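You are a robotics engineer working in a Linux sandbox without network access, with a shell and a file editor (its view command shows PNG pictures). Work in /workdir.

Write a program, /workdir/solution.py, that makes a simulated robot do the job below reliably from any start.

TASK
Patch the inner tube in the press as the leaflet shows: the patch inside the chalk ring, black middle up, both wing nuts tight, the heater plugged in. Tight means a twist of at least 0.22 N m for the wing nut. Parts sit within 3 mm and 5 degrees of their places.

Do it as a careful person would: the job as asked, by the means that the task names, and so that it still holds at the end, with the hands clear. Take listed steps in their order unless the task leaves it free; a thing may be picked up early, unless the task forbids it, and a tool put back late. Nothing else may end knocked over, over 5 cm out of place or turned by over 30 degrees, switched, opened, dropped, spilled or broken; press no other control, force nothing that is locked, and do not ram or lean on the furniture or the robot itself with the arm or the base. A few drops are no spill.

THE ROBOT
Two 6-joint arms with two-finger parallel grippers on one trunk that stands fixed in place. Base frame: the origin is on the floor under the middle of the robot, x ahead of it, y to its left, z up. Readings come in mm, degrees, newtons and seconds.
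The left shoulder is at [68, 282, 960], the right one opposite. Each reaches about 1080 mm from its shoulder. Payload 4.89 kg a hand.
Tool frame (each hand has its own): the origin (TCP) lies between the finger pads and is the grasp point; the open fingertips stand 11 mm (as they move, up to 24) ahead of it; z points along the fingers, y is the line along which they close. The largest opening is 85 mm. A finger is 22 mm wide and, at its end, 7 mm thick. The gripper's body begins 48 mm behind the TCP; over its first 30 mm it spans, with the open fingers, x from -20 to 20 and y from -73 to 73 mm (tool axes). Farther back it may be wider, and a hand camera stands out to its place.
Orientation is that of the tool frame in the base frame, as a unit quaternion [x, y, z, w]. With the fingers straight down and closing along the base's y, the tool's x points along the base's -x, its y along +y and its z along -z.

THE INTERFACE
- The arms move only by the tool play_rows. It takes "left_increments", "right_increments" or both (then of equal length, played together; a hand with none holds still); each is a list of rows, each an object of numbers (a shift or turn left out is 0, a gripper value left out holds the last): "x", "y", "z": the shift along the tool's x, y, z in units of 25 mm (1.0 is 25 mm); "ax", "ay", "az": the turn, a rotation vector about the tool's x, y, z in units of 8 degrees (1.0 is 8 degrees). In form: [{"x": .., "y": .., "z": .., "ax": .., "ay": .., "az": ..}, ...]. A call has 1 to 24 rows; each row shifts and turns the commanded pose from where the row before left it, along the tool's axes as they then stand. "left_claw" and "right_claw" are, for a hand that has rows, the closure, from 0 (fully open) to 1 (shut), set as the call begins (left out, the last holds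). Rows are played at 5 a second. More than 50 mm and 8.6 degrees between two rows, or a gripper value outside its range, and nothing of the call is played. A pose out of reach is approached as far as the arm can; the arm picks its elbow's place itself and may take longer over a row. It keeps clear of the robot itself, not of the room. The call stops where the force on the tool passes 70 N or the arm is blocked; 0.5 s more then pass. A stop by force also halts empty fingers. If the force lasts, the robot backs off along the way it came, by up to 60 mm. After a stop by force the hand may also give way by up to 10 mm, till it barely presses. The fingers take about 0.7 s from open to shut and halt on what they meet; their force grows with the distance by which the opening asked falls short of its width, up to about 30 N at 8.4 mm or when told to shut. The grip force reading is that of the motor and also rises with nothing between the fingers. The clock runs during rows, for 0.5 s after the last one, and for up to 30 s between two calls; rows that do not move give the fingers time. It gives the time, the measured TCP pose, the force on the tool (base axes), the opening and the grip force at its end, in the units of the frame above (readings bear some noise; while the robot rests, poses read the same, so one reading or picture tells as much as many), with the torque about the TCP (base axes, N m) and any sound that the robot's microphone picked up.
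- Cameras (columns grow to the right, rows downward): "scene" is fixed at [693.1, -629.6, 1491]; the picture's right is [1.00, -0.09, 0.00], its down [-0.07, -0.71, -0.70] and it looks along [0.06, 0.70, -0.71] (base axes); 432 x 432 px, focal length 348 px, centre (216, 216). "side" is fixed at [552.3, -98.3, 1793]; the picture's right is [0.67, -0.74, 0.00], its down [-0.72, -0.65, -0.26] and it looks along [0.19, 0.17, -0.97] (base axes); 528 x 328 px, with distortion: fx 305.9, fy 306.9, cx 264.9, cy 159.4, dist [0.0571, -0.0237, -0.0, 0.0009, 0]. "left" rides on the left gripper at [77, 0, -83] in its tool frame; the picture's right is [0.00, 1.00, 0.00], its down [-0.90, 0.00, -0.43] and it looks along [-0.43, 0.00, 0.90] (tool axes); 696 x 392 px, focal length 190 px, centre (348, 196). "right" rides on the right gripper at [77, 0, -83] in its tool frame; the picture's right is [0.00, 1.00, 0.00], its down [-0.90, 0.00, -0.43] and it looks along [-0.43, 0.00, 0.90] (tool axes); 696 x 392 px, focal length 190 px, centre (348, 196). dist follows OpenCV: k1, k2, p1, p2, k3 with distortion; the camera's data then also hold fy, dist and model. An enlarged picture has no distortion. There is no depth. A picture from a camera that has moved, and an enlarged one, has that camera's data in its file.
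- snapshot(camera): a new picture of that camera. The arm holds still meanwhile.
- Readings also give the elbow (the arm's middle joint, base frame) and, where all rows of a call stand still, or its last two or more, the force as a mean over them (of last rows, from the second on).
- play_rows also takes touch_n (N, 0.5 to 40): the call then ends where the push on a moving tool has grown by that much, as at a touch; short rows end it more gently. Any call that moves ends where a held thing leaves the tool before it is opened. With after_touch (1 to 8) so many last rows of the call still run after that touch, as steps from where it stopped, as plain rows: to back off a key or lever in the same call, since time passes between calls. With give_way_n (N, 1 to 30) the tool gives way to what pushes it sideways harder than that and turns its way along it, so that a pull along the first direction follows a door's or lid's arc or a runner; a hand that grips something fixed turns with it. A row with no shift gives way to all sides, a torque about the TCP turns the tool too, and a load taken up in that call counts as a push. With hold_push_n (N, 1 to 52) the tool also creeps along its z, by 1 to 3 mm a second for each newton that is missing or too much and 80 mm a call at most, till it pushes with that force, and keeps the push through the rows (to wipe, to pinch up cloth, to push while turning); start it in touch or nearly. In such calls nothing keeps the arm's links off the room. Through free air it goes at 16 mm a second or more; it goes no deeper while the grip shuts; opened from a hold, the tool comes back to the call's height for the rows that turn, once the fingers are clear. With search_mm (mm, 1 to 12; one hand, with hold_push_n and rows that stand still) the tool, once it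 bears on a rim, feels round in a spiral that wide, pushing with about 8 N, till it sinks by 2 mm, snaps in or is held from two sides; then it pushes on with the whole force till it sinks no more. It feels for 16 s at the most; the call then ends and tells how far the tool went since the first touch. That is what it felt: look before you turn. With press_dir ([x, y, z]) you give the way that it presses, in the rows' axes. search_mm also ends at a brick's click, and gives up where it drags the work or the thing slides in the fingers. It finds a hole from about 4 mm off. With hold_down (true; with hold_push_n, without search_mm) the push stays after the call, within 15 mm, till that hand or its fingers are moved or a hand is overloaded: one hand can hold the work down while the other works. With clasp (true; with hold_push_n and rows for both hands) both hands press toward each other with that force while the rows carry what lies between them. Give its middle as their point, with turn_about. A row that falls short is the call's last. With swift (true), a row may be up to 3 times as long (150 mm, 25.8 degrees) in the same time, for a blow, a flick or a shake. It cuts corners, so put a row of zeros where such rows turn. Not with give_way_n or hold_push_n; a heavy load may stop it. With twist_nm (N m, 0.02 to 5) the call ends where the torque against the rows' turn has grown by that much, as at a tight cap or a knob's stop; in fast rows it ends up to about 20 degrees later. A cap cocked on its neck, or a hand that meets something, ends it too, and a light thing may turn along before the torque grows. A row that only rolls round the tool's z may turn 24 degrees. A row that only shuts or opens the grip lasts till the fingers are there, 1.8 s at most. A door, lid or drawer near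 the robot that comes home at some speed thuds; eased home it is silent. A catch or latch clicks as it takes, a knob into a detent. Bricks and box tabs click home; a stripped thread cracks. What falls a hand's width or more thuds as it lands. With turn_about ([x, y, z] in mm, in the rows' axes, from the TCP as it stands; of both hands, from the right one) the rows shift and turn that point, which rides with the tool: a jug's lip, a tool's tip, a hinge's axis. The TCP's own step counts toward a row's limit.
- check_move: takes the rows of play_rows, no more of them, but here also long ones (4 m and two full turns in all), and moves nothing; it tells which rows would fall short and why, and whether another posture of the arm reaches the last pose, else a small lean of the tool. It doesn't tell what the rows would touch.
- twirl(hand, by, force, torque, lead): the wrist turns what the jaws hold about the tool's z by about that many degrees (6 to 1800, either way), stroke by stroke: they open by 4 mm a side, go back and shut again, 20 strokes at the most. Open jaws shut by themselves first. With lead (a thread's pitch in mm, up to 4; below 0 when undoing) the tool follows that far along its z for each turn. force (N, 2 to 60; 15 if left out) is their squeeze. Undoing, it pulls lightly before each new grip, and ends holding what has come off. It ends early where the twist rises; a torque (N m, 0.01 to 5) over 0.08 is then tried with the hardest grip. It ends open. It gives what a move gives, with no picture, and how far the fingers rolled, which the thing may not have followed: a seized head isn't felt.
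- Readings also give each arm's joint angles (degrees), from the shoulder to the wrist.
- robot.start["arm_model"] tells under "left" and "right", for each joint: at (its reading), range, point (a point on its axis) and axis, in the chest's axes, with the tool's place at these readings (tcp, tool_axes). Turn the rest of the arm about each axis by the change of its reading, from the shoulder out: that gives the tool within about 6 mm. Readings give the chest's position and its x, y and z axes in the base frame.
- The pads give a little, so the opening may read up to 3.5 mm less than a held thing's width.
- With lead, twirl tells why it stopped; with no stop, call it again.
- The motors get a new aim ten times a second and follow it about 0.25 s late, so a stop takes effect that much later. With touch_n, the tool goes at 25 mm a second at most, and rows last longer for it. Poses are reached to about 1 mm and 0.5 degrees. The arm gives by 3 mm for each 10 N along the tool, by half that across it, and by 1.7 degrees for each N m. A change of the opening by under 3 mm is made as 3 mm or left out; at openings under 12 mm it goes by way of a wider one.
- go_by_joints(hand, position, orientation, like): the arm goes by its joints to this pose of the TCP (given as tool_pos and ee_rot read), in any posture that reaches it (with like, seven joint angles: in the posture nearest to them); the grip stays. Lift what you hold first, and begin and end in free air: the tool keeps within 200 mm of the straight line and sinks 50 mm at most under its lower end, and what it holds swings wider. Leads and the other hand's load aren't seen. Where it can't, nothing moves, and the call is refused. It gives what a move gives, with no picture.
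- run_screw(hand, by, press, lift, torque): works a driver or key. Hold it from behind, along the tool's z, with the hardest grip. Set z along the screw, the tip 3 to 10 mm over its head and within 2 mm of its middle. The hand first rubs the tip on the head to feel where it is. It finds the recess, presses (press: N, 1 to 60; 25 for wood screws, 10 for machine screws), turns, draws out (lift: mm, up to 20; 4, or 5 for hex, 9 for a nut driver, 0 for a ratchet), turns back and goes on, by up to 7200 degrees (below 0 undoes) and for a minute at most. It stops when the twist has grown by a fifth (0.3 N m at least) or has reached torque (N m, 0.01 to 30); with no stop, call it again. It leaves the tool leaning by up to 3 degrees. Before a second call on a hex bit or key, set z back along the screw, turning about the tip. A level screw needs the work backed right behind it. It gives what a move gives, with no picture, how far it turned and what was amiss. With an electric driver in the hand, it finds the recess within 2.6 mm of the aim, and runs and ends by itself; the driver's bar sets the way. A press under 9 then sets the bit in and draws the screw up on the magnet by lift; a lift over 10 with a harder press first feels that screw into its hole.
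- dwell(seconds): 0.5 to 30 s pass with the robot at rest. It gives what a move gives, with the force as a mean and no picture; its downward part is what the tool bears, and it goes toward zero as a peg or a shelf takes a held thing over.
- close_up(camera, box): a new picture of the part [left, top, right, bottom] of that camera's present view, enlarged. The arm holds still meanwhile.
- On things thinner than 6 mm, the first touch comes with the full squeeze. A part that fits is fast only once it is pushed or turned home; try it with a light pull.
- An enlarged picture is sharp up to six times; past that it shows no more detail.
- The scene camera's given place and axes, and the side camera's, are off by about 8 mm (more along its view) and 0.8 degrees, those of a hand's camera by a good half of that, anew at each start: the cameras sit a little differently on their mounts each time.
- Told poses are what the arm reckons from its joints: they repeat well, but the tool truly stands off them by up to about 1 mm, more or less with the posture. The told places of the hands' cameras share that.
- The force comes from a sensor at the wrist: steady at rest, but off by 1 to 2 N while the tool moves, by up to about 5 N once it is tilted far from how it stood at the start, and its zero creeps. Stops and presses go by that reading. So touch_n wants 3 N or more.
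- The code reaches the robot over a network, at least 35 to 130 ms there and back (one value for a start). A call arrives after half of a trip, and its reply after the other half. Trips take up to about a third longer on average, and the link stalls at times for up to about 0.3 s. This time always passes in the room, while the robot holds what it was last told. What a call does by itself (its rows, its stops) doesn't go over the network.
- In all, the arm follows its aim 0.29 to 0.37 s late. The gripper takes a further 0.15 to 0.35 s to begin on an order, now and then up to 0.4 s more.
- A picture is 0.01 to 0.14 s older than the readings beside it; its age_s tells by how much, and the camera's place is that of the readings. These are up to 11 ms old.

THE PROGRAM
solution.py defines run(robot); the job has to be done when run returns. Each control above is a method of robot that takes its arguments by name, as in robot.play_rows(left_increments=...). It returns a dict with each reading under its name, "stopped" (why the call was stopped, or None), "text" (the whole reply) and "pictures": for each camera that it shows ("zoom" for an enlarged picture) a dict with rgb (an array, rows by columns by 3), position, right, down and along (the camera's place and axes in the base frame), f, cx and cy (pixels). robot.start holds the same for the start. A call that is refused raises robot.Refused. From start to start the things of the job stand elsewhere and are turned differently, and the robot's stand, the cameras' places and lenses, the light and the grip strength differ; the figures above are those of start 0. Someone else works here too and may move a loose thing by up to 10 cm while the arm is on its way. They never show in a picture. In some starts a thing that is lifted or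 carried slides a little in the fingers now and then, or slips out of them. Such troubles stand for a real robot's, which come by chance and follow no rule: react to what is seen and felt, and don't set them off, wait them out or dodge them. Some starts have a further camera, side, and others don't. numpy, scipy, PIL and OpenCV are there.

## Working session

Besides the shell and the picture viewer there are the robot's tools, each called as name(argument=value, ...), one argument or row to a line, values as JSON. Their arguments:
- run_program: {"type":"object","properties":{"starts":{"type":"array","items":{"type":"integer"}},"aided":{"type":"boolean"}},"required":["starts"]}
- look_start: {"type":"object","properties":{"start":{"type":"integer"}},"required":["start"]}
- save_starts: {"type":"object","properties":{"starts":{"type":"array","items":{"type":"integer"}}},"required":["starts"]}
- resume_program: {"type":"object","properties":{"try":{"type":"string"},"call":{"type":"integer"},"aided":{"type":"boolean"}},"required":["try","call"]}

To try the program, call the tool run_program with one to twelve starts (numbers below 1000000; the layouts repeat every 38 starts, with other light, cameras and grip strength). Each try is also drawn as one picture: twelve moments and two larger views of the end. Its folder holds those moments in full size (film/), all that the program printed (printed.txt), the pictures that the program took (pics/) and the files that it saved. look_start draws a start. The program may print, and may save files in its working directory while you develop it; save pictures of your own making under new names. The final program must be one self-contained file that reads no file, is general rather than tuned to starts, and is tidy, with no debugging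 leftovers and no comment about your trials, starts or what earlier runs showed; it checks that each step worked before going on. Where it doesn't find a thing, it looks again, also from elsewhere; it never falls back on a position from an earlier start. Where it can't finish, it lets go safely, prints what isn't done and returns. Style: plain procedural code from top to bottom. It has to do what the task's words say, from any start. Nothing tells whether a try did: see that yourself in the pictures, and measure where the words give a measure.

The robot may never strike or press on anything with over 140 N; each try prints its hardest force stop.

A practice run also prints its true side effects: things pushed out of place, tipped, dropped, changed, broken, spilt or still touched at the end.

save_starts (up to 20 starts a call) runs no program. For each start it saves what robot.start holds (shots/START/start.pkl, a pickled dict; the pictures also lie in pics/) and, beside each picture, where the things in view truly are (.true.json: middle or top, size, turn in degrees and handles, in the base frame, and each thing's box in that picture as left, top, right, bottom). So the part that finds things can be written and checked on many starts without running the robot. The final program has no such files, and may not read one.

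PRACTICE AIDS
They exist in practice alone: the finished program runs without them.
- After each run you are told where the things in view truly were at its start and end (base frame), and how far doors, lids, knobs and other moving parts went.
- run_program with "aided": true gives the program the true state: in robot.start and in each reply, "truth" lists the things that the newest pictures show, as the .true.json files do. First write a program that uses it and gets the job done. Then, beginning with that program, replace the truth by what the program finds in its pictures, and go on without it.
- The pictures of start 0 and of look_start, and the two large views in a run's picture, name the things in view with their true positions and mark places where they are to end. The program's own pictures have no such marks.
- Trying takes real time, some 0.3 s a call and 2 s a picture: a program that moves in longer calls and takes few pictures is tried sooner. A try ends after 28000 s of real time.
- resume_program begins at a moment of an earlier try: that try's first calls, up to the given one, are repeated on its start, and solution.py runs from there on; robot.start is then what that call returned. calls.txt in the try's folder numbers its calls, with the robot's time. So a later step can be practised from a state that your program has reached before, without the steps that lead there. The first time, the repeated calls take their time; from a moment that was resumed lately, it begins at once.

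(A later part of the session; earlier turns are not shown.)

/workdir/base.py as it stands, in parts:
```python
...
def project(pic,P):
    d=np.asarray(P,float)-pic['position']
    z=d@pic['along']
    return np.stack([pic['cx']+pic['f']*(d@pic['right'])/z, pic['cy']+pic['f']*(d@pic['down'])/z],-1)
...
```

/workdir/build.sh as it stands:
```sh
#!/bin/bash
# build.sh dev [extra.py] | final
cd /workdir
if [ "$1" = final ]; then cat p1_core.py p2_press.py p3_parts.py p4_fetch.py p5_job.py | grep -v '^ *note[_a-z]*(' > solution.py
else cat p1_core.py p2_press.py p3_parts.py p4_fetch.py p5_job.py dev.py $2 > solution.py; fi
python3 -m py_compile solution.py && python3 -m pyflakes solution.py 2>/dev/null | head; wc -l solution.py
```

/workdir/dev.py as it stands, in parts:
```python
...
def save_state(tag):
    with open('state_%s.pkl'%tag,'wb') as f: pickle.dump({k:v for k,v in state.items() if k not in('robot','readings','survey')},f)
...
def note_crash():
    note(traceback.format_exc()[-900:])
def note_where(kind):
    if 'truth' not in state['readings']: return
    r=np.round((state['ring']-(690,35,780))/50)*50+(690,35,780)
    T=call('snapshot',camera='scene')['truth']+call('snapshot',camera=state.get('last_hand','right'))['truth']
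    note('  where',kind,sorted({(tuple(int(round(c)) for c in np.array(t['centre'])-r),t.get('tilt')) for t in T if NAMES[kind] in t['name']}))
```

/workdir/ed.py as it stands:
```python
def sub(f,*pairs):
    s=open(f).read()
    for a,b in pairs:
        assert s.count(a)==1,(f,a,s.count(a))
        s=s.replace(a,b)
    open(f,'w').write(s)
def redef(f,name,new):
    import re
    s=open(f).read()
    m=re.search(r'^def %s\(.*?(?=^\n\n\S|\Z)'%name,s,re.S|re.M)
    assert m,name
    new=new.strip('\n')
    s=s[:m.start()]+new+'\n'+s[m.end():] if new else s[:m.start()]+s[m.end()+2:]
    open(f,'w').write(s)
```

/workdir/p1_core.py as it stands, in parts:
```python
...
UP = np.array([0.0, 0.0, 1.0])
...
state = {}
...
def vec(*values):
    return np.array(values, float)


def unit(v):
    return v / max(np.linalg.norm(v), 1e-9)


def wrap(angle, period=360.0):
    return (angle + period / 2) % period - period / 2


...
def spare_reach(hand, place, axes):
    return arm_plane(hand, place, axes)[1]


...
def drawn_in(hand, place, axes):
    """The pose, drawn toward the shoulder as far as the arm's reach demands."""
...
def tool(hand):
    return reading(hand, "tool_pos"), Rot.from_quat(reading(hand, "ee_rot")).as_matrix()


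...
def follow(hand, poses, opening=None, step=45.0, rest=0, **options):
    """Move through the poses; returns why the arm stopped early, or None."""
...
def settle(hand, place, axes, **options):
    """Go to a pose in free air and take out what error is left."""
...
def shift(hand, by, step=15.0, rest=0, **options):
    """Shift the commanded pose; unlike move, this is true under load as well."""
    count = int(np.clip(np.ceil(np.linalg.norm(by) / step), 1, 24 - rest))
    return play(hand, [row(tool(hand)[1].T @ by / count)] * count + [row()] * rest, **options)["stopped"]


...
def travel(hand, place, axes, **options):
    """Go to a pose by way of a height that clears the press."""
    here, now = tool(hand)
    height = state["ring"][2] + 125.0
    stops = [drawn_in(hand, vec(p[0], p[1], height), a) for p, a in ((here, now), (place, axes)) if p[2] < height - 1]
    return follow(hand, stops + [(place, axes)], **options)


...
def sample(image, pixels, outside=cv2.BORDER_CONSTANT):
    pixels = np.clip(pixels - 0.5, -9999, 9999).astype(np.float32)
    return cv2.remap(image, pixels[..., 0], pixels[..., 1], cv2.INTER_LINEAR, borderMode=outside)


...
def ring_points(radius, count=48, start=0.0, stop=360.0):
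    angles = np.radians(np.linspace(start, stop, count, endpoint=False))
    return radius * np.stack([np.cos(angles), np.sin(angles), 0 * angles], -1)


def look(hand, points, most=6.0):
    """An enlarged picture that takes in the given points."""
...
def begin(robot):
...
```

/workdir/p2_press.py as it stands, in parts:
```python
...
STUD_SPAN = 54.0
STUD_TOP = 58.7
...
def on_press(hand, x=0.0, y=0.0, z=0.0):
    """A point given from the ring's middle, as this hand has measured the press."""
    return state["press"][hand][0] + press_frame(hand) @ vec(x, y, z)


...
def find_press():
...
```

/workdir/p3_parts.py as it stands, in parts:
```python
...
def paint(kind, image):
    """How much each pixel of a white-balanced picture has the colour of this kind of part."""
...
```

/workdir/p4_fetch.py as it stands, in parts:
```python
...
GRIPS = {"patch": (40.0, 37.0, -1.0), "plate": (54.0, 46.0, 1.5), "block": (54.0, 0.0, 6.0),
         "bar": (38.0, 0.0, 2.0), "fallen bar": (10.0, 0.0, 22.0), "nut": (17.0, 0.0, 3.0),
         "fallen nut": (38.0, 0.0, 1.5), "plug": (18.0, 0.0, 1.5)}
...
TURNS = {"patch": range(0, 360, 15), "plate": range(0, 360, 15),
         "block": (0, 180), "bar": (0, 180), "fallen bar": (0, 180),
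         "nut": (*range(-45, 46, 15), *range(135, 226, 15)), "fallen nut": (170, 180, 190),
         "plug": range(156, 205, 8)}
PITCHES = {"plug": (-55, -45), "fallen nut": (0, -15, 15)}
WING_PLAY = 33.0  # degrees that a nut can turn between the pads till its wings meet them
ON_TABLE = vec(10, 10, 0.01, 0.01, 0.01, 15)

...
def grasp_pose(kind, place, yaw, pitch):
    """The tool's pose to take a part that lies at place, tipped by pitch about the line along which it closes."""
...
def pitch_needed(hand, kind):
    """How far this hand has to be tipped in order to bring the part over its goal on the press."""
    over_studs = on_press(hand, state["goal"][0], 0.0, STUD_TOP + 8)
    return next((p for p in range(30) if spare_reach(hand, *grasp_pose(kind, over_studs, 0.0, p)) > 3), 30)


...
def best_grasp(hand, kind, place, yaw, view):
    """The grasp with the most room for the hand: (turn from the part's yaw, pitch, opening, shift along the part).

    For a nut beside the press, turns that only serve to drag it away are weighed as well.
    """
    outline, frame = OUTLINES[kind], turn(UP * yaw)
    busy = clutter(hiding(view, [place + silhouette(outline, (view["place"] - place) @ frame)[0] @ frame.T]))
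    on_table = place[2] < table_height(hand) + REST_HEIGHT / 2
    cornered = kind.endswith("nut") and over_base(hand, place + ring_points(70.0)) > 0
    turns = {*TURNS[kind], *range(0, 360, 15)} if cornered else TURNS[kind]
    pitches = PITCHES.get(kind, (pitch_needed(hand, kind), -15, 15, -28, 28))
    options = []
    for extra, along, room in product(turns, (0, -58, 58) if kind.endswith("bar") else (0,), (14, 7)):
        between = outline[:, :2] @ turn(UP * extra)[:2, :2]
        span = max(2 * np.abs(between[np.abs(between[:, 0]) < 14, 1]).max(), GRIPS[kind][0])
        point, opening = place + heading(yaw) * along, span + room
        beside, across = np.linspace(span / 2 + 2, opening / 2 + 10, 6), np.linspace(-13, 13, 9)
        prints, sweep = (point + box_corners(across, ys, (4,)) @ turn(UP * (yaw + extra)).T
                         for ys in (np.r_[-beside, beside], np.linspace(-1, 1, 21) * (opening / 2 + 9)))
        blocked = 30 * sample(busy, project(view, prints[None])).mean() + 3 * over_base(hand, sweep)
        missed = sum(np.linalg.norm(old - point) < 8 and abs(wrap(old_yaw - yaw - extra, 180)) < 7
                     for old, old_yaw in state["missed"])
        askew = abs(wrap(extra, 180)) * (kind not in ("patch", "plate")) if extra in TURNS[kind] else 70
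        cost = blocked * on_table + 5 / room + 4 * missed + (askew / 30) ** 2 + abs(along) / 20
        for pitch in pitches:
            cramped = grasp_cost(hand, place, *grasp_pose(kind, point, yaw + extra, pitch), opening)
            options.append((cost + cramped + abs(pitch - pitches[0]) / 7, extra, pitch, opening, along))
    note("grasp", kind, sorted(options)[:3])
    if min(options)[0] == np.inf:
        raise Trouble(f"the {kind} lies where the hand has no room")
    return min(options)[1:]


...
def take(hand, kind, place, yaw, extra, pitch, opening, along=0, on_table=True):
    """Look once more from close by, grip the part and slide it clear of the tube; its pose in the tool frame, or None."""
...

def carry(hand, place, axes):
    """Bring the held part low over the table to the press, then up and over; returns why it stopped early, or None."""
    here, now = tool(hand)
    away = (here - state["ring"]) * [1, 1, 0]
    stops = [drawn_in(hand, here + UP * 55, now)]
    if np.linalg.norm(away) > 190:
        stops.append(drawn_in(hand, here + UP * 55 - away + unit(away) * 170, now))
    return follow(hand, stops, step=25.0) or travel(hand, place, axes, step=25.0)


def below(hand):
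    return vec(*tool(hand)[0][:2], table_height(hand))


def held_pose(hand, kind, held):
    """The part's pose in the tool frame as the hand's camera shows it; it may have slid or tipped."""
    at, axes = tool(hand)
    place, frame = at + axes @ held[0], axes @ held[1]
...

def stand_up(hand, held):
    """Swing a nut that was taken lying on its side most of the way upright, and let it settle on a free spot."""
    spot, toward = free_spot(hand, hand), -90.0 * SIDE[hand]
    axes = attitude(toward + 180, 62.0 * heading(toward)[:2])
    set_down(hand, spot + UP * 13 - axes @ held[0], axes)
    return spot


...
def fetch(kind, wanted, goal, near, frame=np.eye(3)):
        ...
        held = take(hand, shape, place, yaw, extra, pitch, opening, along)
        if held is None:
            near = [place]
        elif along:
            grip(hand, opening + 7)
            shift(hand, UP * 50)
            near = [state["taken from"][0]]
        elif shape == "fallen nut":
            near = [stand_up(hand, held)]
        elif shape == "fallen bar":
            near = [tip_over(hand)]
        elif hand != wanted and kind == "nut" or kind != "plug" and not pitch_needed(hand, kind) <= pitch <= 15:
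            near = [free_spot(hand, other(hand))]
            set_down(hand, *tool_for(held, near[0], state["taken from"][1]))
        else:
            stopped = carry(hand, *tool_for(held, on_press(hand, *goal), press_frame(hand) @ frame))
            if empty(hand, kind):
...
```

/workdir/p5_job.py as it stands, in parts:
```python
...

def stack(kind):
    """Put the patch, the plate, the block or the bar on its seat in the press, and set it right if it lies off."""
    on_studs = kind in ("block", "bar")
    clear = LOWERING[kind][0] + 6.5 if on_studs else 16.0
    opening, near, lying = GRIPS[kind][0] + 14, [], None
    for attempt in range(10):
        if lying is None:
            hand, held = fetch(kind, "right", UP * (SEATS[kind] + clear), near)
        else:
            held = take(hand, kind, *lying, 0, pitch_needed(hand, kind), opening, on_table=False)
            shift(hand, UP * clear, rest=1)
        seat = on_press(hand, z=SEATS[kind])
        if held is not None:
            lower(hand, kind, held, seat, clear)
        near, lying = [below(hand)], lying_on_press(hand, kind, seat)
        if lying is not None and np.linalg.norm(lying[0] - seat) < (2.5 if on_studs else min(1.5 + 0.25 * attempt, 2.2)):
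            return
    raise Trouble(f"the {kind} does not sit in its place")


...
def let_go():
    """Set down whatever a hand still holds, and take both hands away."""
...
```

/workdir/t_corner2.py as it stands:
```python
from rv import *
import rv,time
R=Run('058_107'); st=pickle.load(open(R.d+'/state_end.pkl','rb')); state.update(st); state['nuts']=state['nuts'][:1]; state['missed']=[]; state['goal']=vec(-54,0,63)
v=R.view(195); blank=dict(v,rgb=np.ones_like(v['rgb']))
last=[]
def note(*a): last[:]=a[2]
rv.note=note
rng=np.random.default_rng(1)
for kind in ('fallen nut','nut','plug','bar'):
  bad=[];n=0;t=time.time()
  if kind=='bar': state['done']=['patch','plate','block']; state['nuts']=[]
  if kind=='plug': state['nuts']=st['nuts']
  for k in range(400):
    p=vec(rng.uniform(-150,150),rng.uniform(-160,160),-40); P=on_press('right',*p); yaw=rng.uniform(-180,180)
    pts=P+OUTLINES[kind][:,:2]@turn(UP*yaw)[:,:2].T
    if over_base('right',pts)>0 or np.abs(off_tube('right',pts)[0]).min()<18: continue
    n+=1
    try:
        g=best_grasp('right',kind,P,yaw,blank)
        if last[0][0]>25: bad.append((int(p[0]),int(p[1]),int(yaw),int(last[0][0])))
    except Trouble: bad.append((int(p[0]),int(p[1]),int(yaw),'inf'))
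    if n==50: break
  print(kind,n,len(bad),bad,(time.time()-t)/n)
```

run_program(
  starts=[2,6,7,9,14,27,29,33],
  aided=true,
)

```text
start 2: the program ran to its end; ended at 399 s after 243 calls; force stops 0; side effects: none; picture: runs/060_start2/film.png
truly, at the start (base frame, mm): rubber patch middle [694.0, 38.0, 761.0], turned -85.0 degrees; round mould plate middle [623.0, 113.0, 744.0], turned -77.0 degrees; heater block middle [754.0, 178.0, 762.0], turned 77.0 degrees; clamp bar middle [699.0, -301.0, 745.0], turned 98.0 degrees; wing nut middle [684.0, -218.0, 750.0], turned -62.0 degrees; wing nut middle [757.0, -407.0, 750.0], turned -103.0 degrees; heater plug middle [946.0, -260.0, 749.0], turned 93.0 degrees; patch rest middle [694.0, 38.0, 750.0], turned -85.0 degrees; blue lead middle [679.0, 361.0, 743.0]
truly, at the end (base frame, mm): rubber patch middle [791.0, -165.0, 781.0], turned -92.0 degrees; round mould plate middle [791.0, -164.0, 787.0], turned -118.0 degrees; heater block middle [789.0, -165.0, 813.0], turned 90.0 degrees; clamp bar middle [791.0, -166.0, 822.0], turned 90.0 degrees; wing nut middle [684.0, -218.0, 750.0], turned -62.0 degrees; wing nut middle [757.0, -407.0, 750.0], turned -103.0 degrees; heater plug middle [937.0, -242.0, 753.0], turned -41.0 degrees; orange lead middle [679.0, 459.0, 743.0]; blue lead middle [679.0, 361.0, 743.0]; orange plug middle [776.0, 436.0, 746.0], turned -90.0 degrees; orange plug middle [776.0, 482.0, 746.0], turned -90.0 degrees

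start 6: the program ran to its end; ended at 416 s after 262 calls; force stops 0; side effects: none; picture: runs/060_start6/film.png
truly, at the start (base frame, mm): rubber patch middle [668.0, 50.0, 761.0], turned -97.0 degrees; round mould plate middle [707.0, 195.0, 744.0], turned 11.0 degrees; heater block middle [700.0, 332.0, 762.0], turned -145.0 degrees; clamp bar middle [735.0, -357.0, 745.0], turned -76.0 degrees; wing nut middle [663.0, -89.0, 750.0], turned -24.0 degrees; wing nut middle [756.0, -195.0, 750.0], turned 76.0 degrees; heater plug middle [995.0, -151.0, 749.0], turned 83.0 degrees; blue lead middle [729.0, 461.0, 743.0]; blue plug middle [826.0, 438.0, 746.0], turned -90.0 degrees; blue plug middle [826.0, 484.0, 746.0], turned -90.0 degrees
truly, at the end (base frame, mm): rubber patch middle [840.0, -65.0, 781.0], turned -66.0 degrees; round mould plate middle [841.0, -65.0, 787.0], turned -28.0 degrees; heater block middle [840.0, -66.0, 813.0], turned -90.0 degrees; clamp bar middle [840.0, -65.0, 822.0], turned -90.0 degrees; wing nut middle [663.0, -89.0, 750.0], turned -24.0 degrees; wing nut middle [756.0, -195.0, 750.0], turned 76.0 degrees; heater plug middle [1003.0, -138.0, 753.0], turned -52.0 degrees; blue lead middle [729.0, 461.0, 743.0]; orange lead middle [729.0, 559.0, 743.0]

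start 7: the program ran to its end; ended at 821 s after 510 calls; force stops 0; side effects: none; picture: runs/060_start7/film.png
truly, at the start (base frame, mm): rubber patch middle [704.0, 69.0, 761.0], turned -75.0 degrees; round mould plate middle [747.0, 160.0, 744.0], turned -103.0 degrees; heater block middle [720.0, 286.0, 762.0], turned 92.0 degrees; clamp bar middle [641.0, -329.0, 745.0], turned 165.0 degrees; wing nut middle [738.0, -227.0, 750.0], turned 5.0 degrees; wing nut middle [636.0, 21.0, 750.0], turned 66.0 degrees; heater plug middle [918.0, -200.0, 749.0], turned 94.0 degrees; patch rest middle [704.0, 69.0, 750.0], turned -75.0 degrees
truly, at the end (base frame, mm): rubber patch middle [791.0, -66.0, 781.0], turned 12.0 degrees; round mould plate middle [791.0, -65.0, 787.0], turned -113.0 degrees; heater block middle [790.0, -65.0, 813.0], turned 90.0 degrees; clamp bar middle [791.0, -65.0, 822.0], turned 90.0 degrees; wing nut middle [738.0, -227.0, 750.0], turned 5.0 degrees; wing nut middle [636.0, 21.0, 750.0], turned 66.0 degrees; heater plug middle [910.0, -161.0, 751.0], turned -34.0 degrees; blue lead middle [679.0, 461.0, 743.0]; orange lead middle [679.0, 559.0, 743.0]; blue plug middle [776.0, 438.0, 746.0], turned -90.0 degrees; blue plug middle [776.0, 484.0, 746.0], turned -90.0 degrees

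start 9: the program ran to its end; ended at 576 s after 380 calls; force stops 0; side effects: none; picture: runs/060_start9/film.png
truly, at the start (base frame, mm): rubber patch middle [613.0, 39.0, 761.0], turned -117.0 degrees; round mould plate middle [638.0, -78.0, 744.0], turned -4.0 degrees; heater block middle [668.0, 202.0, 762.0], turned 168.0 degrees; clamp bar middle [737.0, -324.0, 745.0], turned 155.0 degrees; wing nut middle [563.0, -114.0, 750.0], turned -161.0 degrees; wing nut middle [625.0, -278.0, 750.0], turned -158.0 degrees; heater plug middle [860.0, -193.0, 749.0], turned 90.0 degrees; patch rest middle [613.0, 39.0, 750.0], turned -117.0 degrees; blue lead middle [629.0, 461.0, 743.0]; blue plug middle [726.0, 438.0, 746.0], turned -90.0 degrees
truly, at the end (base frame, mm): rubber patch middle [740.0, -65.0, 781.0], turned -103.0 degrees; round mould plate middle [741.0, -66.0, 787.0], turned -13.0 degrees; heater block middle [739.0, -65.0, 813.0], turned 90.0 degrees; clamp bar middle [740.0, -65.0, 822.0], turned 90.0 degrees; wing nut middle [563.0, -114.0, 750.0], turned -161.0 degrees; wing nut middle [625.0, -278.0, 750.0], turned -158.0 degrees; heater plug middle [868.0, -166.0, 751.0], turned -35.0 degrees; blue lead middle [629.0, 461.0, 743.0]; orange lead middle [629.0, 559.0, 743.0]; blue plug middle [726.0, 438.0, 746.0], turned -90.0 degrees; blue plug middle [726.0, 484.0, 746.0], turned -90.0 degrees; orange plug middle [726.0, 536.0, 746.0], turned -90.0 degrees; orange plug middle [726.0, 582.0, 746.0], turned -90.0 degrees

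start 14: the program ran to its end; ended at 241 s after 136 calls; force stops 0; side effects: none; picture: runs/060_start14/film.png
truly, at the start (base frame, mm): rubber patch middle [679.0, 35.0, 761.0], turned -103.0 degrees; round mould plate middle [901.0, 119.0, 744.0], turned -44.0 degrees; heater block middle [819.0, 330.0, 762.0], turned 128.0 degrees; clamp bar middle [864.0, -338.0, 745.0], turned 10.0 degrees; wing nut middle [745.0, -173.0, 750.0], turned 151.0 degrees; wing nut middle [715.0, -86.0, 750.0], turned -111.0 degrees; heater plug middle [958.0, -184.0, 749.0], turned 84.0 degrees; patch rest middle [679.0, 35.0, 750.0], turned -103.0 degrees; blue lead middle [729.0, 461.0, 743.0]
truly, at the end (base frame, mm): rubber patch middle [702.0, 26.0, 752.0], turned -101.0 degrees; round mould plate middle [901.0, 119.0, 744.0], turned -44.0 degrees; heater block middle [819.0, 330.0, 762.0], turned 128.0 degrees; clamp bar middle [864.0, -338.0, 745.0], turned 10.0 degrees; wing nut middle [745.0, -173.0, 750.0], turned 151.0 degrees; wing nut middle [715.0, -86.0, 750.0], turned -111.0 degrees; heater plug middle [958.0, -184.0, 749.0], turned 84.0 degrees; blue lead middle [729.0, 461.0, 743.0]; orange lead middle [729.0, 559.0, 743.0]

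start 27: the program ran to its end; ended at 227 s after 129 calls; force stops 0; side effects: none; picture: runs/060_start27/film.png
truly, at the start (base frame, mm): rubber patch middle [655.0, 101.0, 761.0], turned -65.0 degrees; round mould plate middle [613.0, -55.0, 744.0], turned -23.0 degrees; heater block middle [624.0, 322.0, 762.0], turned 37.0 degrees; clamp bar middle [685.0, -374.0, 745.0], turned -89.0 degrees; wing nut middle [612.0, -201.0, 750.0], turned -34.0 degrees; wing nut middle [669.0, -274.0, 750.0], turned 71.0 degrees; heater plug middle [885.0, -194.0, 749.0], turned 91.0 degrees; patch rest middle [655.0, 101.0, 750.0], turned -65.0 degrees; blue lead middle [629.0, 461.0, 743.0]
truly, at the end (base frame, mm): rubber patch middle [721.0, -6.0, 783.0], turned 103.0 degrees; round mould plate middle [613.0, -55.0, 744.0], turned -23.0 degrees; heater block middle [624.0, 322.0, 762.0], turned 37.0 degrees; clamp bar middle [685.0, -374.0, 745.0], turned -89.0 degrees; wing nut middle [612.0, -201.0, 750.0], turned -34.0 degrees; wing nut middle [669.0, -274.0, 750.0], turned 71.0 degrees; heater plug middle [885.0, -194.0, 749.0], turned 91.0 degrees; blue lead middle [629.0, 461.0, 743.0]; orange lead middle [629.0, 559.0, 743.0]; blue plug middle [726.0, 438.0, 746.0], turned -90.0 degrees; blue plug middle [726.0, 484.0, 746.0], turned -90.0 degrees; orange plug middle [726.0, 536.0, 746.0], turned -90.0 degrees; orange plug middle [726.0, 582.0, 746.0], turned -90.0 degrees

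start 29: the program ran to its end; ended at 451 s after 277 calls; force stops 0; side effects: none; picture: runs/060_start29/film.png
truly, at the start (base frame, mm): rubber patch middle [726.0, 66.0, 761.0], turned -95.0 degrees; round mould plate middle [791.0, 162.0, 744.0], turned -158.0 degrees; heater block middle [806.0, 289.0, 762.0], turned -10.0 degrees; clamp bar middle [896.0, -359.0, 745.0], turned -176.0 degrees; wing nut middle [689.0, -408.0, 750.0], turned -135.0 degrees; wing nut middle [722.0, -52.0, 750.0], turned 125.0 degrees; heater plug middle [980.0, -188.0, 749.0], turned 82.0 degrees; patch rest middle [726.0, 66.0, 750.0], turned -95.0 degrees; blue lead middle [729.0, 461.0, 743.0]
truly, at the end (base frame, mm): rubber patch middle [840.0, -65.0, 781.0], turned 141.0 degrees; round mould plate middle [841.0, -65.0, 787.0], turned -154.0 degrees; heater block middle [840.0, -66.0, 813.0], turned -90.0 degrees; clamp bar middle [840.0, -65.0, 822.0], turned -90.0 degrees; wing nut middle [689.0, -408.0, 750.0], turned -135.0 degrees; wing nut middle [722.0, -52.0, 750.0], turned 125.0 degrees; heater plug middle [964.0, -155.0, 751.0], turned -44.0 degrees; blue lead middle [729.0, 461.0, 743.0]; orange lead middle [729.0, 559.0, 743.0]

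start 33: the program ran to its end; ended at 313 s after 202 calls; force stops 0; side effects: none; picture: runs/060_start33/film.png
truly, at the start (base frame, mm): rubber patch middle [680.0, 95.0, 761.0], turned -110.0 degrees; round mould plate middle [666.0, 286.0, 744.0], turned -178.0 degrees; heater block middle [840.0, 343.0, 762.0], turned -1.0 degrees; clamp bar middle [740.0, -321.0, 745.0], turned 160.0 degrees; wing nut middle [685.0, -89.0, 750.0], turned -141.0 degrees; wing nut middle [728.0, -192.0, 750.0], turned 84.0 degrees; heater plug middle [940.0, -154.0, 749.0], turned 87.0 degrees; blue lead middle [729.0, 511.0, 743.0]; patch rest middle [680.0, 95.0, 750.0], turned -110.0 degrees; blue plug middle [826.0, 488.0, 746.0], turned -90.0 degrees; blue plug middle [826.0, 534.0, 746.0], turned -90.0 degrees
truly, at the end (base frame, mm): rubber patch middle [841.0, -15.0, 781.0], turned -136.0 degrees; round mould plate middle [841.0, -16.0, 787.0], turned -171.0 degrees; heater block middle [840.0, -15.0, 813.0], turned -90.0 degrees; clamp bar middle [841.0, -15.0, 822.0], turned 90.0 degrees; wing nut middle [685.0, -89.0, 750.0], turned -141.0 degrees; wing nut middle [728.0, -192.0, 750.0], turned 84.0 degrees; heater plug middle [939.0, -86.0, 749.0], turned 41.0 degrees; blue lead middle [729.0, 511.0, 743.0]; orange lead middle [729.0, 609.0, 743.0]
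```

```bash
cd /workdir && for s in 2 6 7 9 14 27 29 33; do echo == $s; grep "DROP\|where\|GOT\|Trouble\|Error\|STEP plug\|grasp plug" runs/060_start$s/log.txt | sed 's/) (.*//' | cut -d' ' -f1,3- | cut -c1-70 | tr '\n' ';' | sed 's/  */ /g'; echo; done
```

```text
== 2
83 DROP patch [0.01 -0.11 125.0];84 where patch (((-7 16 1) 0));233 STEP plug;237 grasp plug ((1.44 164 -55 37.22 0;260 DROP plug [57.4 -45.4 124.8];261 where plug (((131 -70 -31) 90));277 grasp plug ((1.02 188 -55 34.81 0;297 DROP plug [130.2 -85.1 125.4];298 where plug (((157 -71 -31) 90));317 grasp plug ((1.24 188 -55 34.81 0;338 DROP plug [114.4 -64.3 124.6];339 where plug (((150 -75 -31) 90));357 grasp plug ((1.17 180 -55 32.00 0;381 GOT;
== 6
79 DROP patch [-100.7 68.0 125.0];80 where patch (((-139 96 -35) 12));105 DROP patch [-0.14 0.95 103.6];106 where patch (((26 29 1) 0));237 STEP plug;246 grasp plug ((1.54 172 -55 34.81 0;267 DROP plug [-6.8 -4.3 125.7];268 where plug (((125 -85 -30) 88));288 grasp plug ((1.36 180 -55 32.00 0;307 DROP plug [11.9 -20.6 125.5];309 where plug (((167 -75 -30) 88));328 grasp plug ((0.97 188 -55 34.81 0;352 DROP plug [17.9 -15.8 124.8];353 where plug (((166 -74 -30) 88));373 grasp plug ((1.23 180 -55 32.00 0;397 GOT;
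== 7
80 DROP patch [-24.1 36.5 124.2];81 where patch (((-83 165 -34) 14));431 DROP patch [-13.0 30.3 125.6];432 where patch (((-109 24 -39) 180));469 DROP patch [-172.3 1.01 102.8];471 where patch (((-173 1 -39) 180));662 STEP plug;668 grasp plug ((1.15 188 -55 34.81 0;688 DROP plug [111.4 -126.9 124.8];689 where plug (((102 -117 -31) 90));707 grasp plug ((1.48 196 -55 37.22 0;726 DROP plug [4.7 -21.7 124.7];727 where plug (((127 -92 -31) 90));742 grasp plug ((1.65 172 -55 34.81 0;761 DROP plug [83.0 -76.3 124.4];763 where plug (((121 -90 -31) 90));779 grasp plug ((1.59 196 -55 37.22 0;803 GOT;
== 9
78 DROP patch [-36.6 29.3 124.4];80 where patch (((-182 47 -39) 0));125 DROP patch [-68.1 18.4 125.5];126 where patch (((-108 32 -35) 11));216 DROP patch [-78.0 25.6 124.3];217 where patch (((-108 34 -39) 0));417 STEP plug;421 grasp plug ((1.34 196 -55 37.22 0;442 DROP plug [-1.95 -14.6 125.0];444 where plug (((167 -94 -31) 90));458 grasp plug ((0.84 180 -55 32.00 0;480 DROP plug [93.4 -66.2 125.0];482 where plug (((137 -93 -31) 90));497 grasp plug ((1.02 188 -55 34.81 0;517 DROP plug [124.3 -101.3 125.0];519 where plug (((131 -98 -31) 90));536 grasp plug ((1.00 188 -55 34.81 0;557 GOT;
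== 14
80 DROP patch [-143.6 90.1 124.1];81 where patch (((-138 91 -28) 33)); raise Trouble(f"the {kind} was not found");<run_path>.Trouble: patch was not found;
== 27
76 DROP patch [2.26 2.92 125.5];78 where patch (((-19 59 3) 175)); raise Trouble(f"the {kind} was not found");<run_path>.Trouble: patch was not found;
== 29
78 DROP patch [-81.5 94.7 124.8];80 where patch (((-114 131 -19) 0));103 DROP patch [-0.33 0.89 103.5];104 where patch (((-20 31 1) 180));268 STEP plug;278 grasp plug ((1.35 172 -55 34.81 0;298 DROP plug [121.2 -120.4 125.2];299 where plug (((118 -103 -31) 90));323 grasp plug ((1.20 180 -55 32.00 0;346 DROP plug [27.6 -38.9 124.8];347 where plug (((114 -78 -31) 90));364 grasp plug ((1.48 204 -55 39.18 0;383 DROP plug [111.4 -91.5 103.2];385 where plug (((125 -85 -31) 90));409 grasp plug ((1.13 188 -55 34.81 0;432 GOT;
== 33
81 DROP patch [-0.48 1.20 105.0];82 where patch (((-12 -5 1) 0));220 STEP plug;229 grasp plug ((6.26 188 -45 34.81 0;249 DROP plug [50.3 -87.7 125.1];250 where plug (((99 -104 -31) 90));269 grasp plug ((3.51 204 -45 39.18 0;290 DROP plug [15.1 -33.5 125.2];291 where plug (((99 -71 -31) 90));309 grasp plug ((inf 156 -55 32.18 0; raise Trouble(f"the {kind} lies where the hand has no room");<run_path>.Trouble: plug lies where the hand has no room;
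```

```bash
cd /workdir && grep -h "placed patch\|hover patch" runs/060_start29/log.txt | cut -c1-100; tail -n +1 runs/060_start27/log.txt | grep "placed patch"; grep "inspect\|likely" runs/060_start14/log.txt | sed -n 3,9p | cut -c1-140;  A=$(grep "placed patch" runs/060_start29/log.txt | tail -2 | sed 's/.*#\([0-9]*\) .*/\1/' | tr '\n' ' '); B=$(grep "placed patch" runs/060_start27/log.txt | tail -1 | sed 's/.*#\([0-9]*\) .*/\1/'); C=$(grep "inspect" runs/060_start14/log.txt | sed -n 2p | sed 's/.*#\([0-9]*\) .*/\1/'); echo $A $B $C; python3 rv.py 060_29 $A 060_27 $B 060_14 $C
```

```text
67 #37 hover patch 1.00 [725.8 65.7 760.3] [-0.08 -0.40 -0.00] 2.02
85 #53 placed patch (0.00 0.00) [0.00 0.00 0.00]
90 #58 hover patch 1.00 [726.2 65.7 760.3] [-0.10 -0.15 0.00] -1.23
108 #73 placed patch (0.04 0.58) [-20.1 30.9 0.00]
110 #76 hover patch 0.57 [819.7 -34.2 780.3] [-0.23 -0.08 0.00] -4.17
128 #94 placed patch (0.58 0.58) [0.50 -0.35 0.00]
81 #49 placed patch (0.00 0.32) [-18.4 59.4 0.00]
58 #32 likely patch 0.08 [651.9 67.3 739.9]
58 #32 likely patch 0.15 [824.4 334.3 760.2]
58 #32 likely patch 0.13 [846.9 362.8 760.2]
58 #32 likely patch 0.12 [785.4 290.8 760.2]
65 #35 inspect right ((0.90 patch [678.4 34.9 759.9] -2.12) (0.35 patch [685.0 35.4 739.9] 5.59))
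86 #53 likely patch 0.08 [648.9 16.3 759.9]
86 #53 likely patch 0.08 [651.9 67.3 739.9]
73 94 49 55
```

View /workdir/m1.png

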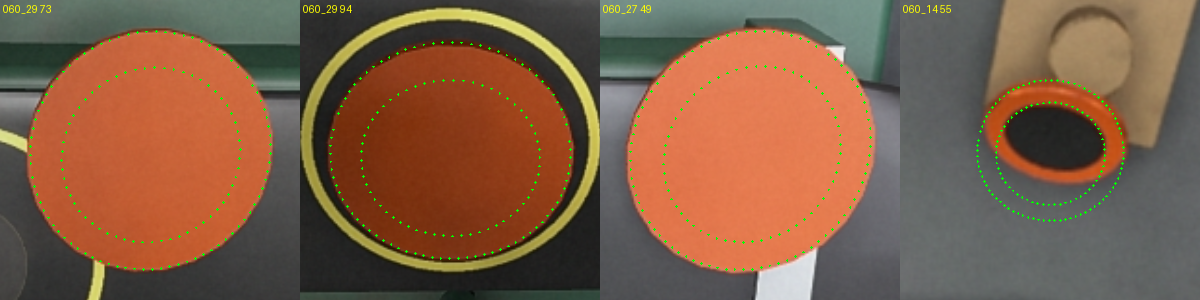

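```bash
cd /workdir && python3 - <<'E'
from ed import *
redef('p4_fetch.py','carry','''def carry(hand, place, axes):
    """Bring the held part low over the table to the press, then in between the studs or else over them.

    Returns why the arm stopped early, or None.
    """
    here, now = tool(hand)
    lifted, away = here + UP * 55, (here - state["ring"]) * [1, 1, 0]
    stops = [drawn_in(hand, lifted, now)]
    gate = place + vec(-25.0, np.copysign(80.0, away[1]), 0.0)
    if place[2] < on_press(hand, z=STUD_TOP)[2] and spare_reach(hand, gate, axes) > 1.5:
        if abs(away[1]) < 80:
            stops.append(drawn_in(hand, vec(lifted[0], gate[1], lifted[2]), now))
        return follow(hand, stops + [(gate, axes), (place, axes)], step=25.0)
    if np.linalg.norm(away) > 190:
        stops.append(drawn_in(hand, lifted - away + unit(away) * 170, now))
    return follow(hand, stops, step=25.0) or travel(hand, place, axes, step=25.0)
''')
sub('p4_fetch.py',
('''PITCHES = {"plug": (-55, -45), "fallen nut": (0, -15, 15)}
''','''PITCHES = {"plug": (-55, -45), "fallen nut": (0, -15, 15)}
DRAGGING = {"nut": 5.5, "fallen nut": 5.5, "plug": 15.0}  # cost of first dragging a part clear of the press
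'''),
('''    For a nut beside the press, turns''','''    For a small part beside the press, turns'''),
('''cornered = kind.endswith("nut") and''','''cornered = kind in DRAGGING and'''),
('''    pitches = PITCHES.get(kind, (pitch_needed(hand, kind), -15, 15, -28, 28))
''','''    usual_pitches = PITCHES.get(kind, (pitch_needed(hand, kind), -15, 15, -28, 28))
'''),
('''        askew = abs(wrap(extra, 180)) * (kind not in ("patch", "plate")) if extra in TURNS[kind] else 70
        cost = blocked * on_table + 5 / room + 4 * missed + (askew / 30) ** 2 + abs(along) / 20
''','''        askew = (wrap(extra, 180) / 30) ** 2 * (kind not in ("patch", "plate"))
        cost, pitches = (askew, usual_pitches) if extra in TURNS[kind] else (DRAGGING[kind], (0, -15, 15))
        cost += blocked * on_table + 5 / room + 4 * missed + abs(along) / 20
'''),
('''def stand_up(hand, held):
    """Swing a nut that was taken lying on its side most of the way upright, and let it settle on a free spot."""''',
'''def swing_over(hand, held):
    """Swing the held part up by most of a quarter turn and let it settle on a free spot; this rights a fallen nut."""'''),
("near = [stand_up(hand, held)]","near = [swing_over(hand, held)]"))
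sub('p5_job.py',
('''def stack(kind):''','''def black_middle_up(hand, place):
    view = look(hand, place + ring_points(40.0, 8))
    return sample(paint("patch", view["rgb"]), project(view, (place + UP * 3 + ring_points(7.0))[None])).mean() < 0.5


def turn_over(hand, place, yaw):
    """Take the patch off the press, tip it in the fingers against the near stud, and swing it over onto the table."""
    held = take(hand, "patch", place, yaw, 0, pitch_needed(hand, "patch"), GRIPS["patch"][0] + 14, on_table=False)
    if held is None:
        return place
    at, axes = grasp_pose("patch", on_press(hand, 18.0 - STUD_SPAN, 0.0, STUD_TOP + 6), state["press"][hand][1], 0.0)
    follow(hand, [drawn_in(hand, tool(hand)[0] + UP * 70, tool(hand)[1]), (at, axes)], step=15.0)
    settle(hand, at, axes)
    shift(hand, UP * -23, step=3.0, touch_n=10.0)
    note_where("patch")
    return swing_over(hand, held)


def stack(kind):'''),
('''        if lying is not None and np.linalg.norm(lying[0] - seat) < (2.5 if on_studs else min(1.5 + 0.25 * attempt, 2.2)):
            return
''','''        tolerance = 2.5 if on_studs else min(1.5 + 0.25 * attempt, 2.2)
        if lying is not None and kind == "patch" and not black_middle_up(hand, lying[0]):
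            near, lying = [turn_over(hand, *lying)], None
        elif lying is not None and np.linalg.norm(lying[0] - seat) < tolerance:
            return
'''))
E
cat > x_flip.py <<'E'

_bmu=black_middle_up
LIE=[1]
def black_middle_up(hand,place):
    r=_bmu(hand,place); note('BLACK UP',r); note_where('patch')
    if LIE: LIE.pop(); return False
    return r
_so=swing_over
def swing_over(hand,held):
    r=_so(hand,held); note('SWUNG'); note_where('patch'); return r
def run(robot):
    begin(robot)
    try:
        find_press()
        for step in ("patch","plate"):
            note('STEP',step); stack(step); state["done"].append(step)
    except Exception: note_crash()
    let_go()
    save_state('end')
E
./build.sh dev x_flip.py; python3 t_corner2.py | cut -c1-600
```

```text
1519 solution.py
fallen nut 50 0 [] 0.10137708187103271
nut 50 1 [(94, -10, -81, 31)] 0.12992494106292723
plug 50 4 [(86, 0, -98, 'inf'), (148, 145, -149, 543), (90, -53, -57, 27), (-86, -24, 78, 48)] 0.10539854049682618
bar 50 2 [(128, 115, -69, 44), (98, 144, 116, 51)] 0.05269832134246826
```

run_program(
  starts=[3,9,10,14,18,24,26,33],
  aided=true,
)

```text
start 3: the program ran to its end; ended at 314 s after 185 calls; force stops 0; side effects: none; picture: runs/061_start3/film.png
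truly, at the start (base frame, mm): rubber patch middle [722.0, 3.0, 761.0], turned -110.0 degrees; round mould plate middle [855.0, 58.0, 744.0], turned -97.0 degrees; heater block middle [796.0, 197.0, 762.0], turned 88.0 degrees; clamp bar middle [813.0, -342.0, 745.0], turned -108.0 degrees; wing nut middle [685.0, -134.0, 750.0], turned 133.0 degrees; wing nut middle [747.0, -84.0, 750.0], turned 46.0 degrees; heater plug middle [938.0, -246.0, 749.0], turned 84.0 degrees; blue lead middle [729.0, 411.0, 743.0]; patch rest middle [722.0, 3.0, 750.0], turned -110.0 degrees; blue plug middle [826.0, 388.0, 746.0], turned -90.0 degrees; blue plug middle [826.0, 434.0, 746.0], turned -90.0 degrees; orange lead middle [729.0, 509.0, 743.0]
truly, at the end (base frame, mm):

start 9: the program ran to its end; ended at 262 s after 190 calls; force stops 0; side effects: none; picture: runs/061_start9/film.png
truly, at the start (base frame, mm): rubber patch middle [613.0, 39.0, 761.0], turned -117.0 degrees; round mould plate middle [638.0, -78.0, 744.0], turned -4.0 degrees; heater block middle [668.0, 202.0, 762.0], turned 168.0 degrees; clamp bar middle [737.0, -324.0, 745.0], turned 155.0 degrees; wing nut middle [563.0, -114.0, 750.0], turned -161.0 degrees; wing nut middle [625.0, -278.0, 750.0], turned -158.0 degrees; heater plug middle [860.0, -193.0, 749.0], turned 90.0 degrees; patch rest middle [613.0, 39.0, 750.0], turned -117.0 degrees; blue lead middle [629.0, 461.0, 743.0]; blue plug middle [726.0, 438.0, 746.0], turned -90.0 degrees
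truly, at the end (base frame, mm): rubber patch middle [740.0, -65.0, 781.0], turned -139.0 degrees; round mould plate middle [741.0, -65.0, 787.0], turned -13.0 degrees; heater block middle [668.0, 202.0, 762.0], turned 168.0 degrees; clamp bar middle [737.0, -324.0, 745.0], turned 155.0 degrees; wing nut middle [565.0, -112.0, 750.0], turned -156.0 degrees; wing nut middle [625.0, -278.0, 750.0], turned -158.0 degrees; heater plug middle [860.0, -193.0, 749.0], turned 90.0 degrees; blue lead middle [629.0, 461.0, 743.0]; orange lead middle [629.0, 559.0, 743.0]; blue plug middle [726.0, 438.0, 746.0], turned -90.0 degrees; blue plug middle [726.0, 484.0, 746.0], turned -90.0 degrees; orange plug middle [726.0, 536.0, 746.0], turned -90.0 degrees; orange plug middle [726.0, 582.0, 746.0], turned -90.0 degrees

start 10: the program ran to its end; ended at 244 s after 175 calls; force stops 0; side effects: none; picture: runs/061_start10/film.png
truly, at the start (base frame, mm): rubber patch middle [675.0, 52.0, 761.0], turned -99.0 degrees; round mould plate middle [696.0, 260.0, 744.0], turned 14.0 degrees; heater block middle [696.0, 367.0, 762.0], turned 68.0 degrees; clamp bar middle [779.0, -171.0, 745.0], turned 51.0 degrees; wing nut middle [745.0, 171.0, 750.0], turned -79.0 degrees; wing nut middle [761.0, -66.0, 750.0], turned -168.0 degrees; heater plug middle [967.0, -79.0, 749.0], turned 88.0 degrees; patch rest middle [675.0, 52.0, 750.0], turned -99.0 degrees; blue lead middle [729.0, 561.0, 743.0]
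truly, at the end (base frame, mm): rubber patch middle [840.0, 35.0, 781.0], turned -139.0 degrees; round mould plate middle [841.0, 35.0, 787.0], turned 20.0 degrees; heater block middle [696.0, 367.0, 762.0], turned 68.0 degrees; clamp bar middle [779.0, -171.0, 745.0], turned 51.0 degrees; wing nut middle [745.0, 171.0, 750.0], turned -79.0 degrees; wing nut middle [761.0, -66.0, 750.0], turned -168.0 degrees; heater plug middle [967.0, -79.0, 749.0], turned 88.0 degrees; blue lead middle [729.0, 561.0, 743.0]

start 14: the program ran to its end; ended at 252 s after 173 calls; force stops 0; side effects: none; picture: runs/061_start14/film.png
truly, at the start (base frame, mm): rubber patch middle [679.0, 35.0, 761.0], turned -103.0 degrees; round mould plate middle [901.0, 119.0, 744.0], turned -44.0 degrees; heater block middle [819.0, 330.0, 762.0], turned 128.0 degrees; clamp bar middle [864.0, -338.0, 745.0], turned 10.0 degrees; wing nut middle [745.0, -173.0, 750.0], turned 151.0 degrees; wing nut middle [715.0, -86.0, 750.0], turned -111.0 degrees; heater plug middle [958.0, -184.0, 749.0], turned 84.0 degrees; patch rest middle [679.0, 35.0, 750.0], turned -103.0 degrees; blue lead middle [729.0, 461.0, 743.0]
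truly, at the end (base frame, mm): rubber patch middle [840.0, -65.0, 781.0], turned -123.0 degrees; round mould plate middle [840.0, -65.0, 787.0], turned -9.0 degrees; heater block middle [819.0, 330.0, 762.0], turned 128.0 degrees; clamp bar middle [864.0, -338.0, 745.0], turned 10.0 degrees; wing nut middle [745.0, -173.0, 750.0], turned 151.0 degrees; wing nut middle [715.0, -86.0, 750.0], turned -111.0 degrees; heater plug middle [958.0, -184.0, 749.0], turned 84.0 degrees; blue lead middle [729.0, 461.0, 743.0]; orange lead middle [729.0, 559.0, 743.0]

start 18: the program ran to its end; ended at 295 s after 193 calls; force stops 0; side effects: none; picture: runs/061_start18/film.png
truly, at the start (base frame, mm): rubber patch middle [785.0, -13.0, 761.0], turned -111.0 degrees; round mould plate middle [911.0, 73.0, 744.0], turned 43.0 degrees; heater block middle [808.0, 182.0, 762.0], turned -93.0 degrees; clamp bar middle [952.0, -469.0, 745.0], turned -101.0 degrees; wing nut middle [748.0, -307.0, 750.0], turned 177.0 degrees; wing nut middle [745.0, -181.0, 750.0], turned -97.0 degrees; heater plug middle [1005.0, -309.0, 749.0], turned 87.0 degrees
truly, at the end (base frame, mm): rubber patch middle [891.0, -166.0, 781.0], turned -114.0 degrees; round mould plate middle [890.0, -165.0, 787.0], turned 18.0 degrees; heater block middle [808.0, 182.0, 762.0], turned -93.0 degrees; clamp bar middle [952.0, -469.0, 745.0], turned -101.0 degrees; wing nut middle [748.0, -307.0, 750.0], turned 177.0 degrees; wing nut middle [745.0, -181.0, 750.0], turned -97.0 degrees; heater plug middle [1005.0, -309.0, 749.0], turned 87.0 degrees

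start 24: the program ran to its end; ended at 248 s after 175 calls; force stops 0; side effects: none; picture: runs/061_start24/film.png
truly, at the start (base frame, mm): rubber patch middle [602.0, 184.0, 761.0], turned -115.0 degrees; round mould plate middle [691.0, -131.0, 744.0], turned 161.0 degrees; heater block middle [678.0, 373.0, 762.0], turned 164.0 degrees; clamp bar middle [633.0, -233.0, 745.0], turned -60.0 degrees; wing nut middle [571.0, 89.0, 750.0], turned -113.0 degrees; wing nut middle [539.0, -18.0, 750.0], turned -111.0 degrees; heater plug middle [862.0, -116.0, 749.0], turned 97.0 degrees; patch rest middle [602.0, 184.0, 750.0], turned -115.0 degrees; blue lead middle [629.0, 561.0, 743.0]; blue plug middle [726.0, 538.0, 746.0], turned -90.0 degrees; heater lead middle [943.0, -106.0, 744.0]; blue plug middle [726.0, 584.0, 746.0], turned -90.0 degrees
truly, at the end (base frame, mm): rubber patch middle [741.0, 35.0, 781.0], turned -156.0 degrees; round mould plate middle [740.0, 35.0, 787.0], turned 152.0 degrees; heater block middle [678.0, 373.0, 762.0], turned 164.0 degrees; clamp bar middle [633.0, -233.0, 745.0], turned -60.0 degrees; wing nut middle [571.0, 89.0, 750.0], turned -113.0 degrees; wing nut middle [539.0, -18.0, 750.0], turned -111.0 degrees; heater plug middle [862.0, -116.0, 749.0], turned 97.0 degrees; blue lead middle [629.0, 561.0, 743.0]; orange lead middle [629.0, 659.0, 743.0]; blue plug middle [726.0, 538.0, 746.0], turned -90.0 degrees; blue plug middle [726.0, 584.0, 746.0], turned -90.0 degrees; patch rest middle [602.0, 184.0, 750.0], turned -115.0 degrees

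start 26: the program ran to its end; ended at 665 s after 428 calls; force stops 0; side effects: none; picture: runs/061_start26/film.png
truly, at the start (base frame, mm): rubber patch middle [700.0, 17.0, 761.0], turned -61.0 degrees; round mould plate middle [664.0, -264.0, 744.0], turned -61.0 degrees; heater block middle [775.0, 228.0, 762.0], turned 47.0 degrees; clamp bar middle [727.0, -338.0, 745.0], turned -91.0 degrees; wing nut middle [667.0, -398.0, 750.0], turned 121.0 degrees; wing nut middle [641.0, -63.0, 750.0], turned -136.0 degrees; heater plug middle [915.0, -247.0, 749.0], turned 83.0 degrees; patch rest middle [700.0, 17.0, 750.0], turned -61.0 degrees; blue lead middle [679.0, 361.0, 743.0]; blue plug middle [776.0, 338.0, 746.0], turned -90.0 degrees
truly, at the end (base frame, mm): rubber patch middle [703.0, -89.0, 749.0], turned 133.0 degrees; round mould plate middle [664.0, -264.0, 744.0], turned -61.0 degrees; heater block middle [775.0, 228.0, 762.0], turned 47.0 degrees; clamp bar middle [727.0, -338.0, 745.0], turned -91.0 degrees; wing nut middle [667.0, -398.0, 750.0], turned 121.0 degrees; wing nut middle [641.0, -63.0, 750.0], turned -136.0 degrees; heater plug middle [915.0, -247.0, 749.0], turned 83.0 degrees; orange lead middle [679.0, 459.0, 743.0]; blue lead middle [679.0, 361.0, 743.0]; orange plug middle [776.0, 436.0, 746.0], turned -90.0 degrees; orange plug middle [776.0, 482.0, 746.0], turned -90.0 degrees

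start 33: the program ran to its end; ended at 316 s after 191 calls; force stops 0; side effects: none; picture: runs/061_start33/film.png
truly, at the start (base frame, mm): rubber patch middle [680.0, 95.0, 761.0], turned -110.0 degrees; round mould plate middle [666.0, 286.0, 744.0], turned -178.0 degrees; heater block middle [840.0, 343.0, 762.0], turned -1.0 degrees; clamp bar middle [740.0, -321.0, 745.0], turned 160.0 degrees; wing nut middle [685.0, -89.0, 750.0], turned -141.0 degrees; wing nut middle [728.0, -192.0, 750.0], turned 84.0 degrees; heater plug middle [940.0, -154.0, 749.0], turned 87.0 degrees; blue lead middle [729.0, 511.0, 743.0]; patch rest middle [680.0, 95.0, 750.0], turned -110.0 degrees; blue plug middle [826.0, 488.0, 746.0], turned -90.0 degrees; blue plug middle [826.0, 534.0, 746.0], turned -90.0 degrees
truly, at the end (base frame, mm): rubber patch middle [840.0, -15.0, 781.0], turned -136.0 degrees; round mould plate middle [666.0, 286.0, 744.0], turned -178.0 degrees; heater block middle [840.0, 343.0, 762.0], turned -1.0 degrees; clamp bar middle [740.0, -321.0, 745.0], turned 160.0 degrees; wing nut middle [685.0, -89.0, 750.0], turned -141.0 degrees; wing nut middle [728.0, -192.0, 750.0], turned 84.0 degrees; heater plug middle [940.0, -154.0, 749.0], turned 87.0 degrees; blue lead middle [729.0, 511.0, 743.0]; orange lead middle [729.0, 609.0, 743.0]
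```

```bash
cd /workdir && for s in 3 9 10 14 18 24 26 33; do echo == $s; grep "BLACK\|SWUNG\|where\|Trouble\|Error\|STEP\|SOUND\|left the tool" runs/061_start$s/log.txt | cut -d' ' -f1,3- | sed 's/where patch//' | cut -c1-70 | tr '\n' ';' | sed 's/  */ /g'; echo; done; sed -n '/STEP plate/,$p' runs/061_start33/log.txt | cut -c1-170 | tail -32
```

```text
== 3
59 STEP patch;90 BLACK UP True;90 (((1 0 1) 0));109 (((-37 -1 42) 50));124 SWUNG;124 (); note('STEP',step); stack(step); state["done"].append(step); raise Trouble(f"the {kind} was not found");<run_path>.Trouble: patch was not found;
== 9
56 STEP patch;86 BLACK UP True;86 (((0 1 1) 0));102 (((-35 0 43) 46));116 SWUNG;116 ();149 BLACK UP False;149 (((1 0 1) 180));164 (((-36 1 42) 131));178 SWUNG;178 (((-157 285 -39) 0));209 BLACK UP True;209 (((0 0 1) 0));209 STEP plate;225 stopped stopped in row 3 (right hand): the held thing left the too;
== 10
57 STEP patch;86 BLACK UP True;86 (((1 1 1) 0));104 (((-37 -1 42) 54));117 SWUNG;117 (((-153 -253 -39) 180));148 BLACK UP False;148 ();166 (((-36 -1 42) 132));179 SWUNG;179 (((-154 -258 -39) 0));208 BLACK UP True;208 (((0 0 1) 0));208 STEP plate;
== 14
58 STEP patch;85 BLACK UP True;85 (((-1 0 1) 0));104 (((-36 0 43) 50));118 SWUNG;118 ();150 BLACK UP False;150 (((1 0 1) 180));166 (((-36 -1 42) 133));180 SWUNG;180 (((-154 -199 -39) 0));208 BLACK UP True;208 (((0 0 1) 0));208 STEP plate;
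== 18
58 STEP patch;90 BLACK UP True;90 (((0 0 1) 0));107 (((-37 0 41) 53));121 SWUNG;121 (((-155 -233 -39) 180));152 BLACK UP False;152 (((1 0 1) 180));169 (((-36 0 42) 133));183 SWUNG;183 (((-155 -238 -39) 0));216 BLACK UP True;216 (((1 -1 1) 0));216 STEP plate;
== 24
59 STEP patch;88 BLACK UP True;88 (((0 0 1) 0));107 (((-36 1 41) 48));121 SWUNG;121 (((-154 -134 -39) 180));151 BLACK UP False;151 (((0 1 1) 180));170 (((-36 1 42) 132));183 SWUNG;183 (((-153 -137 -39) 0));215 BLACK UP True;215 (((1 0 1) 0));215 STEP plate;
== 26
59 STEP patch;89 BLACK UP True;89 (((0 0 1) 0));108 (((-35 0 42) 47));123 SWUNG;123 (((-157 61 -39) 180));151 stopped stopped in row 11 (right hand): the held thing left the to; note('STEP',step); stack(step); state["done"].append(step); raise Trouble(f"the {kind} could not be picked up");<run_path>.Trouble: patch could not be picked up;
== 33
58 STEP patch;85 BLACK UP True;85 (((1 0 1) 0));101 (((-36 0 43) 48));115 SWUNG;115 ();152 BLACK UP False;152 (((0 0 1) 180)); note('STEP',step); stack(step); state["done"].append(step); raise Trouble(f"the {kind} was not found");<run_path>.Trouble: patch was not found;
```

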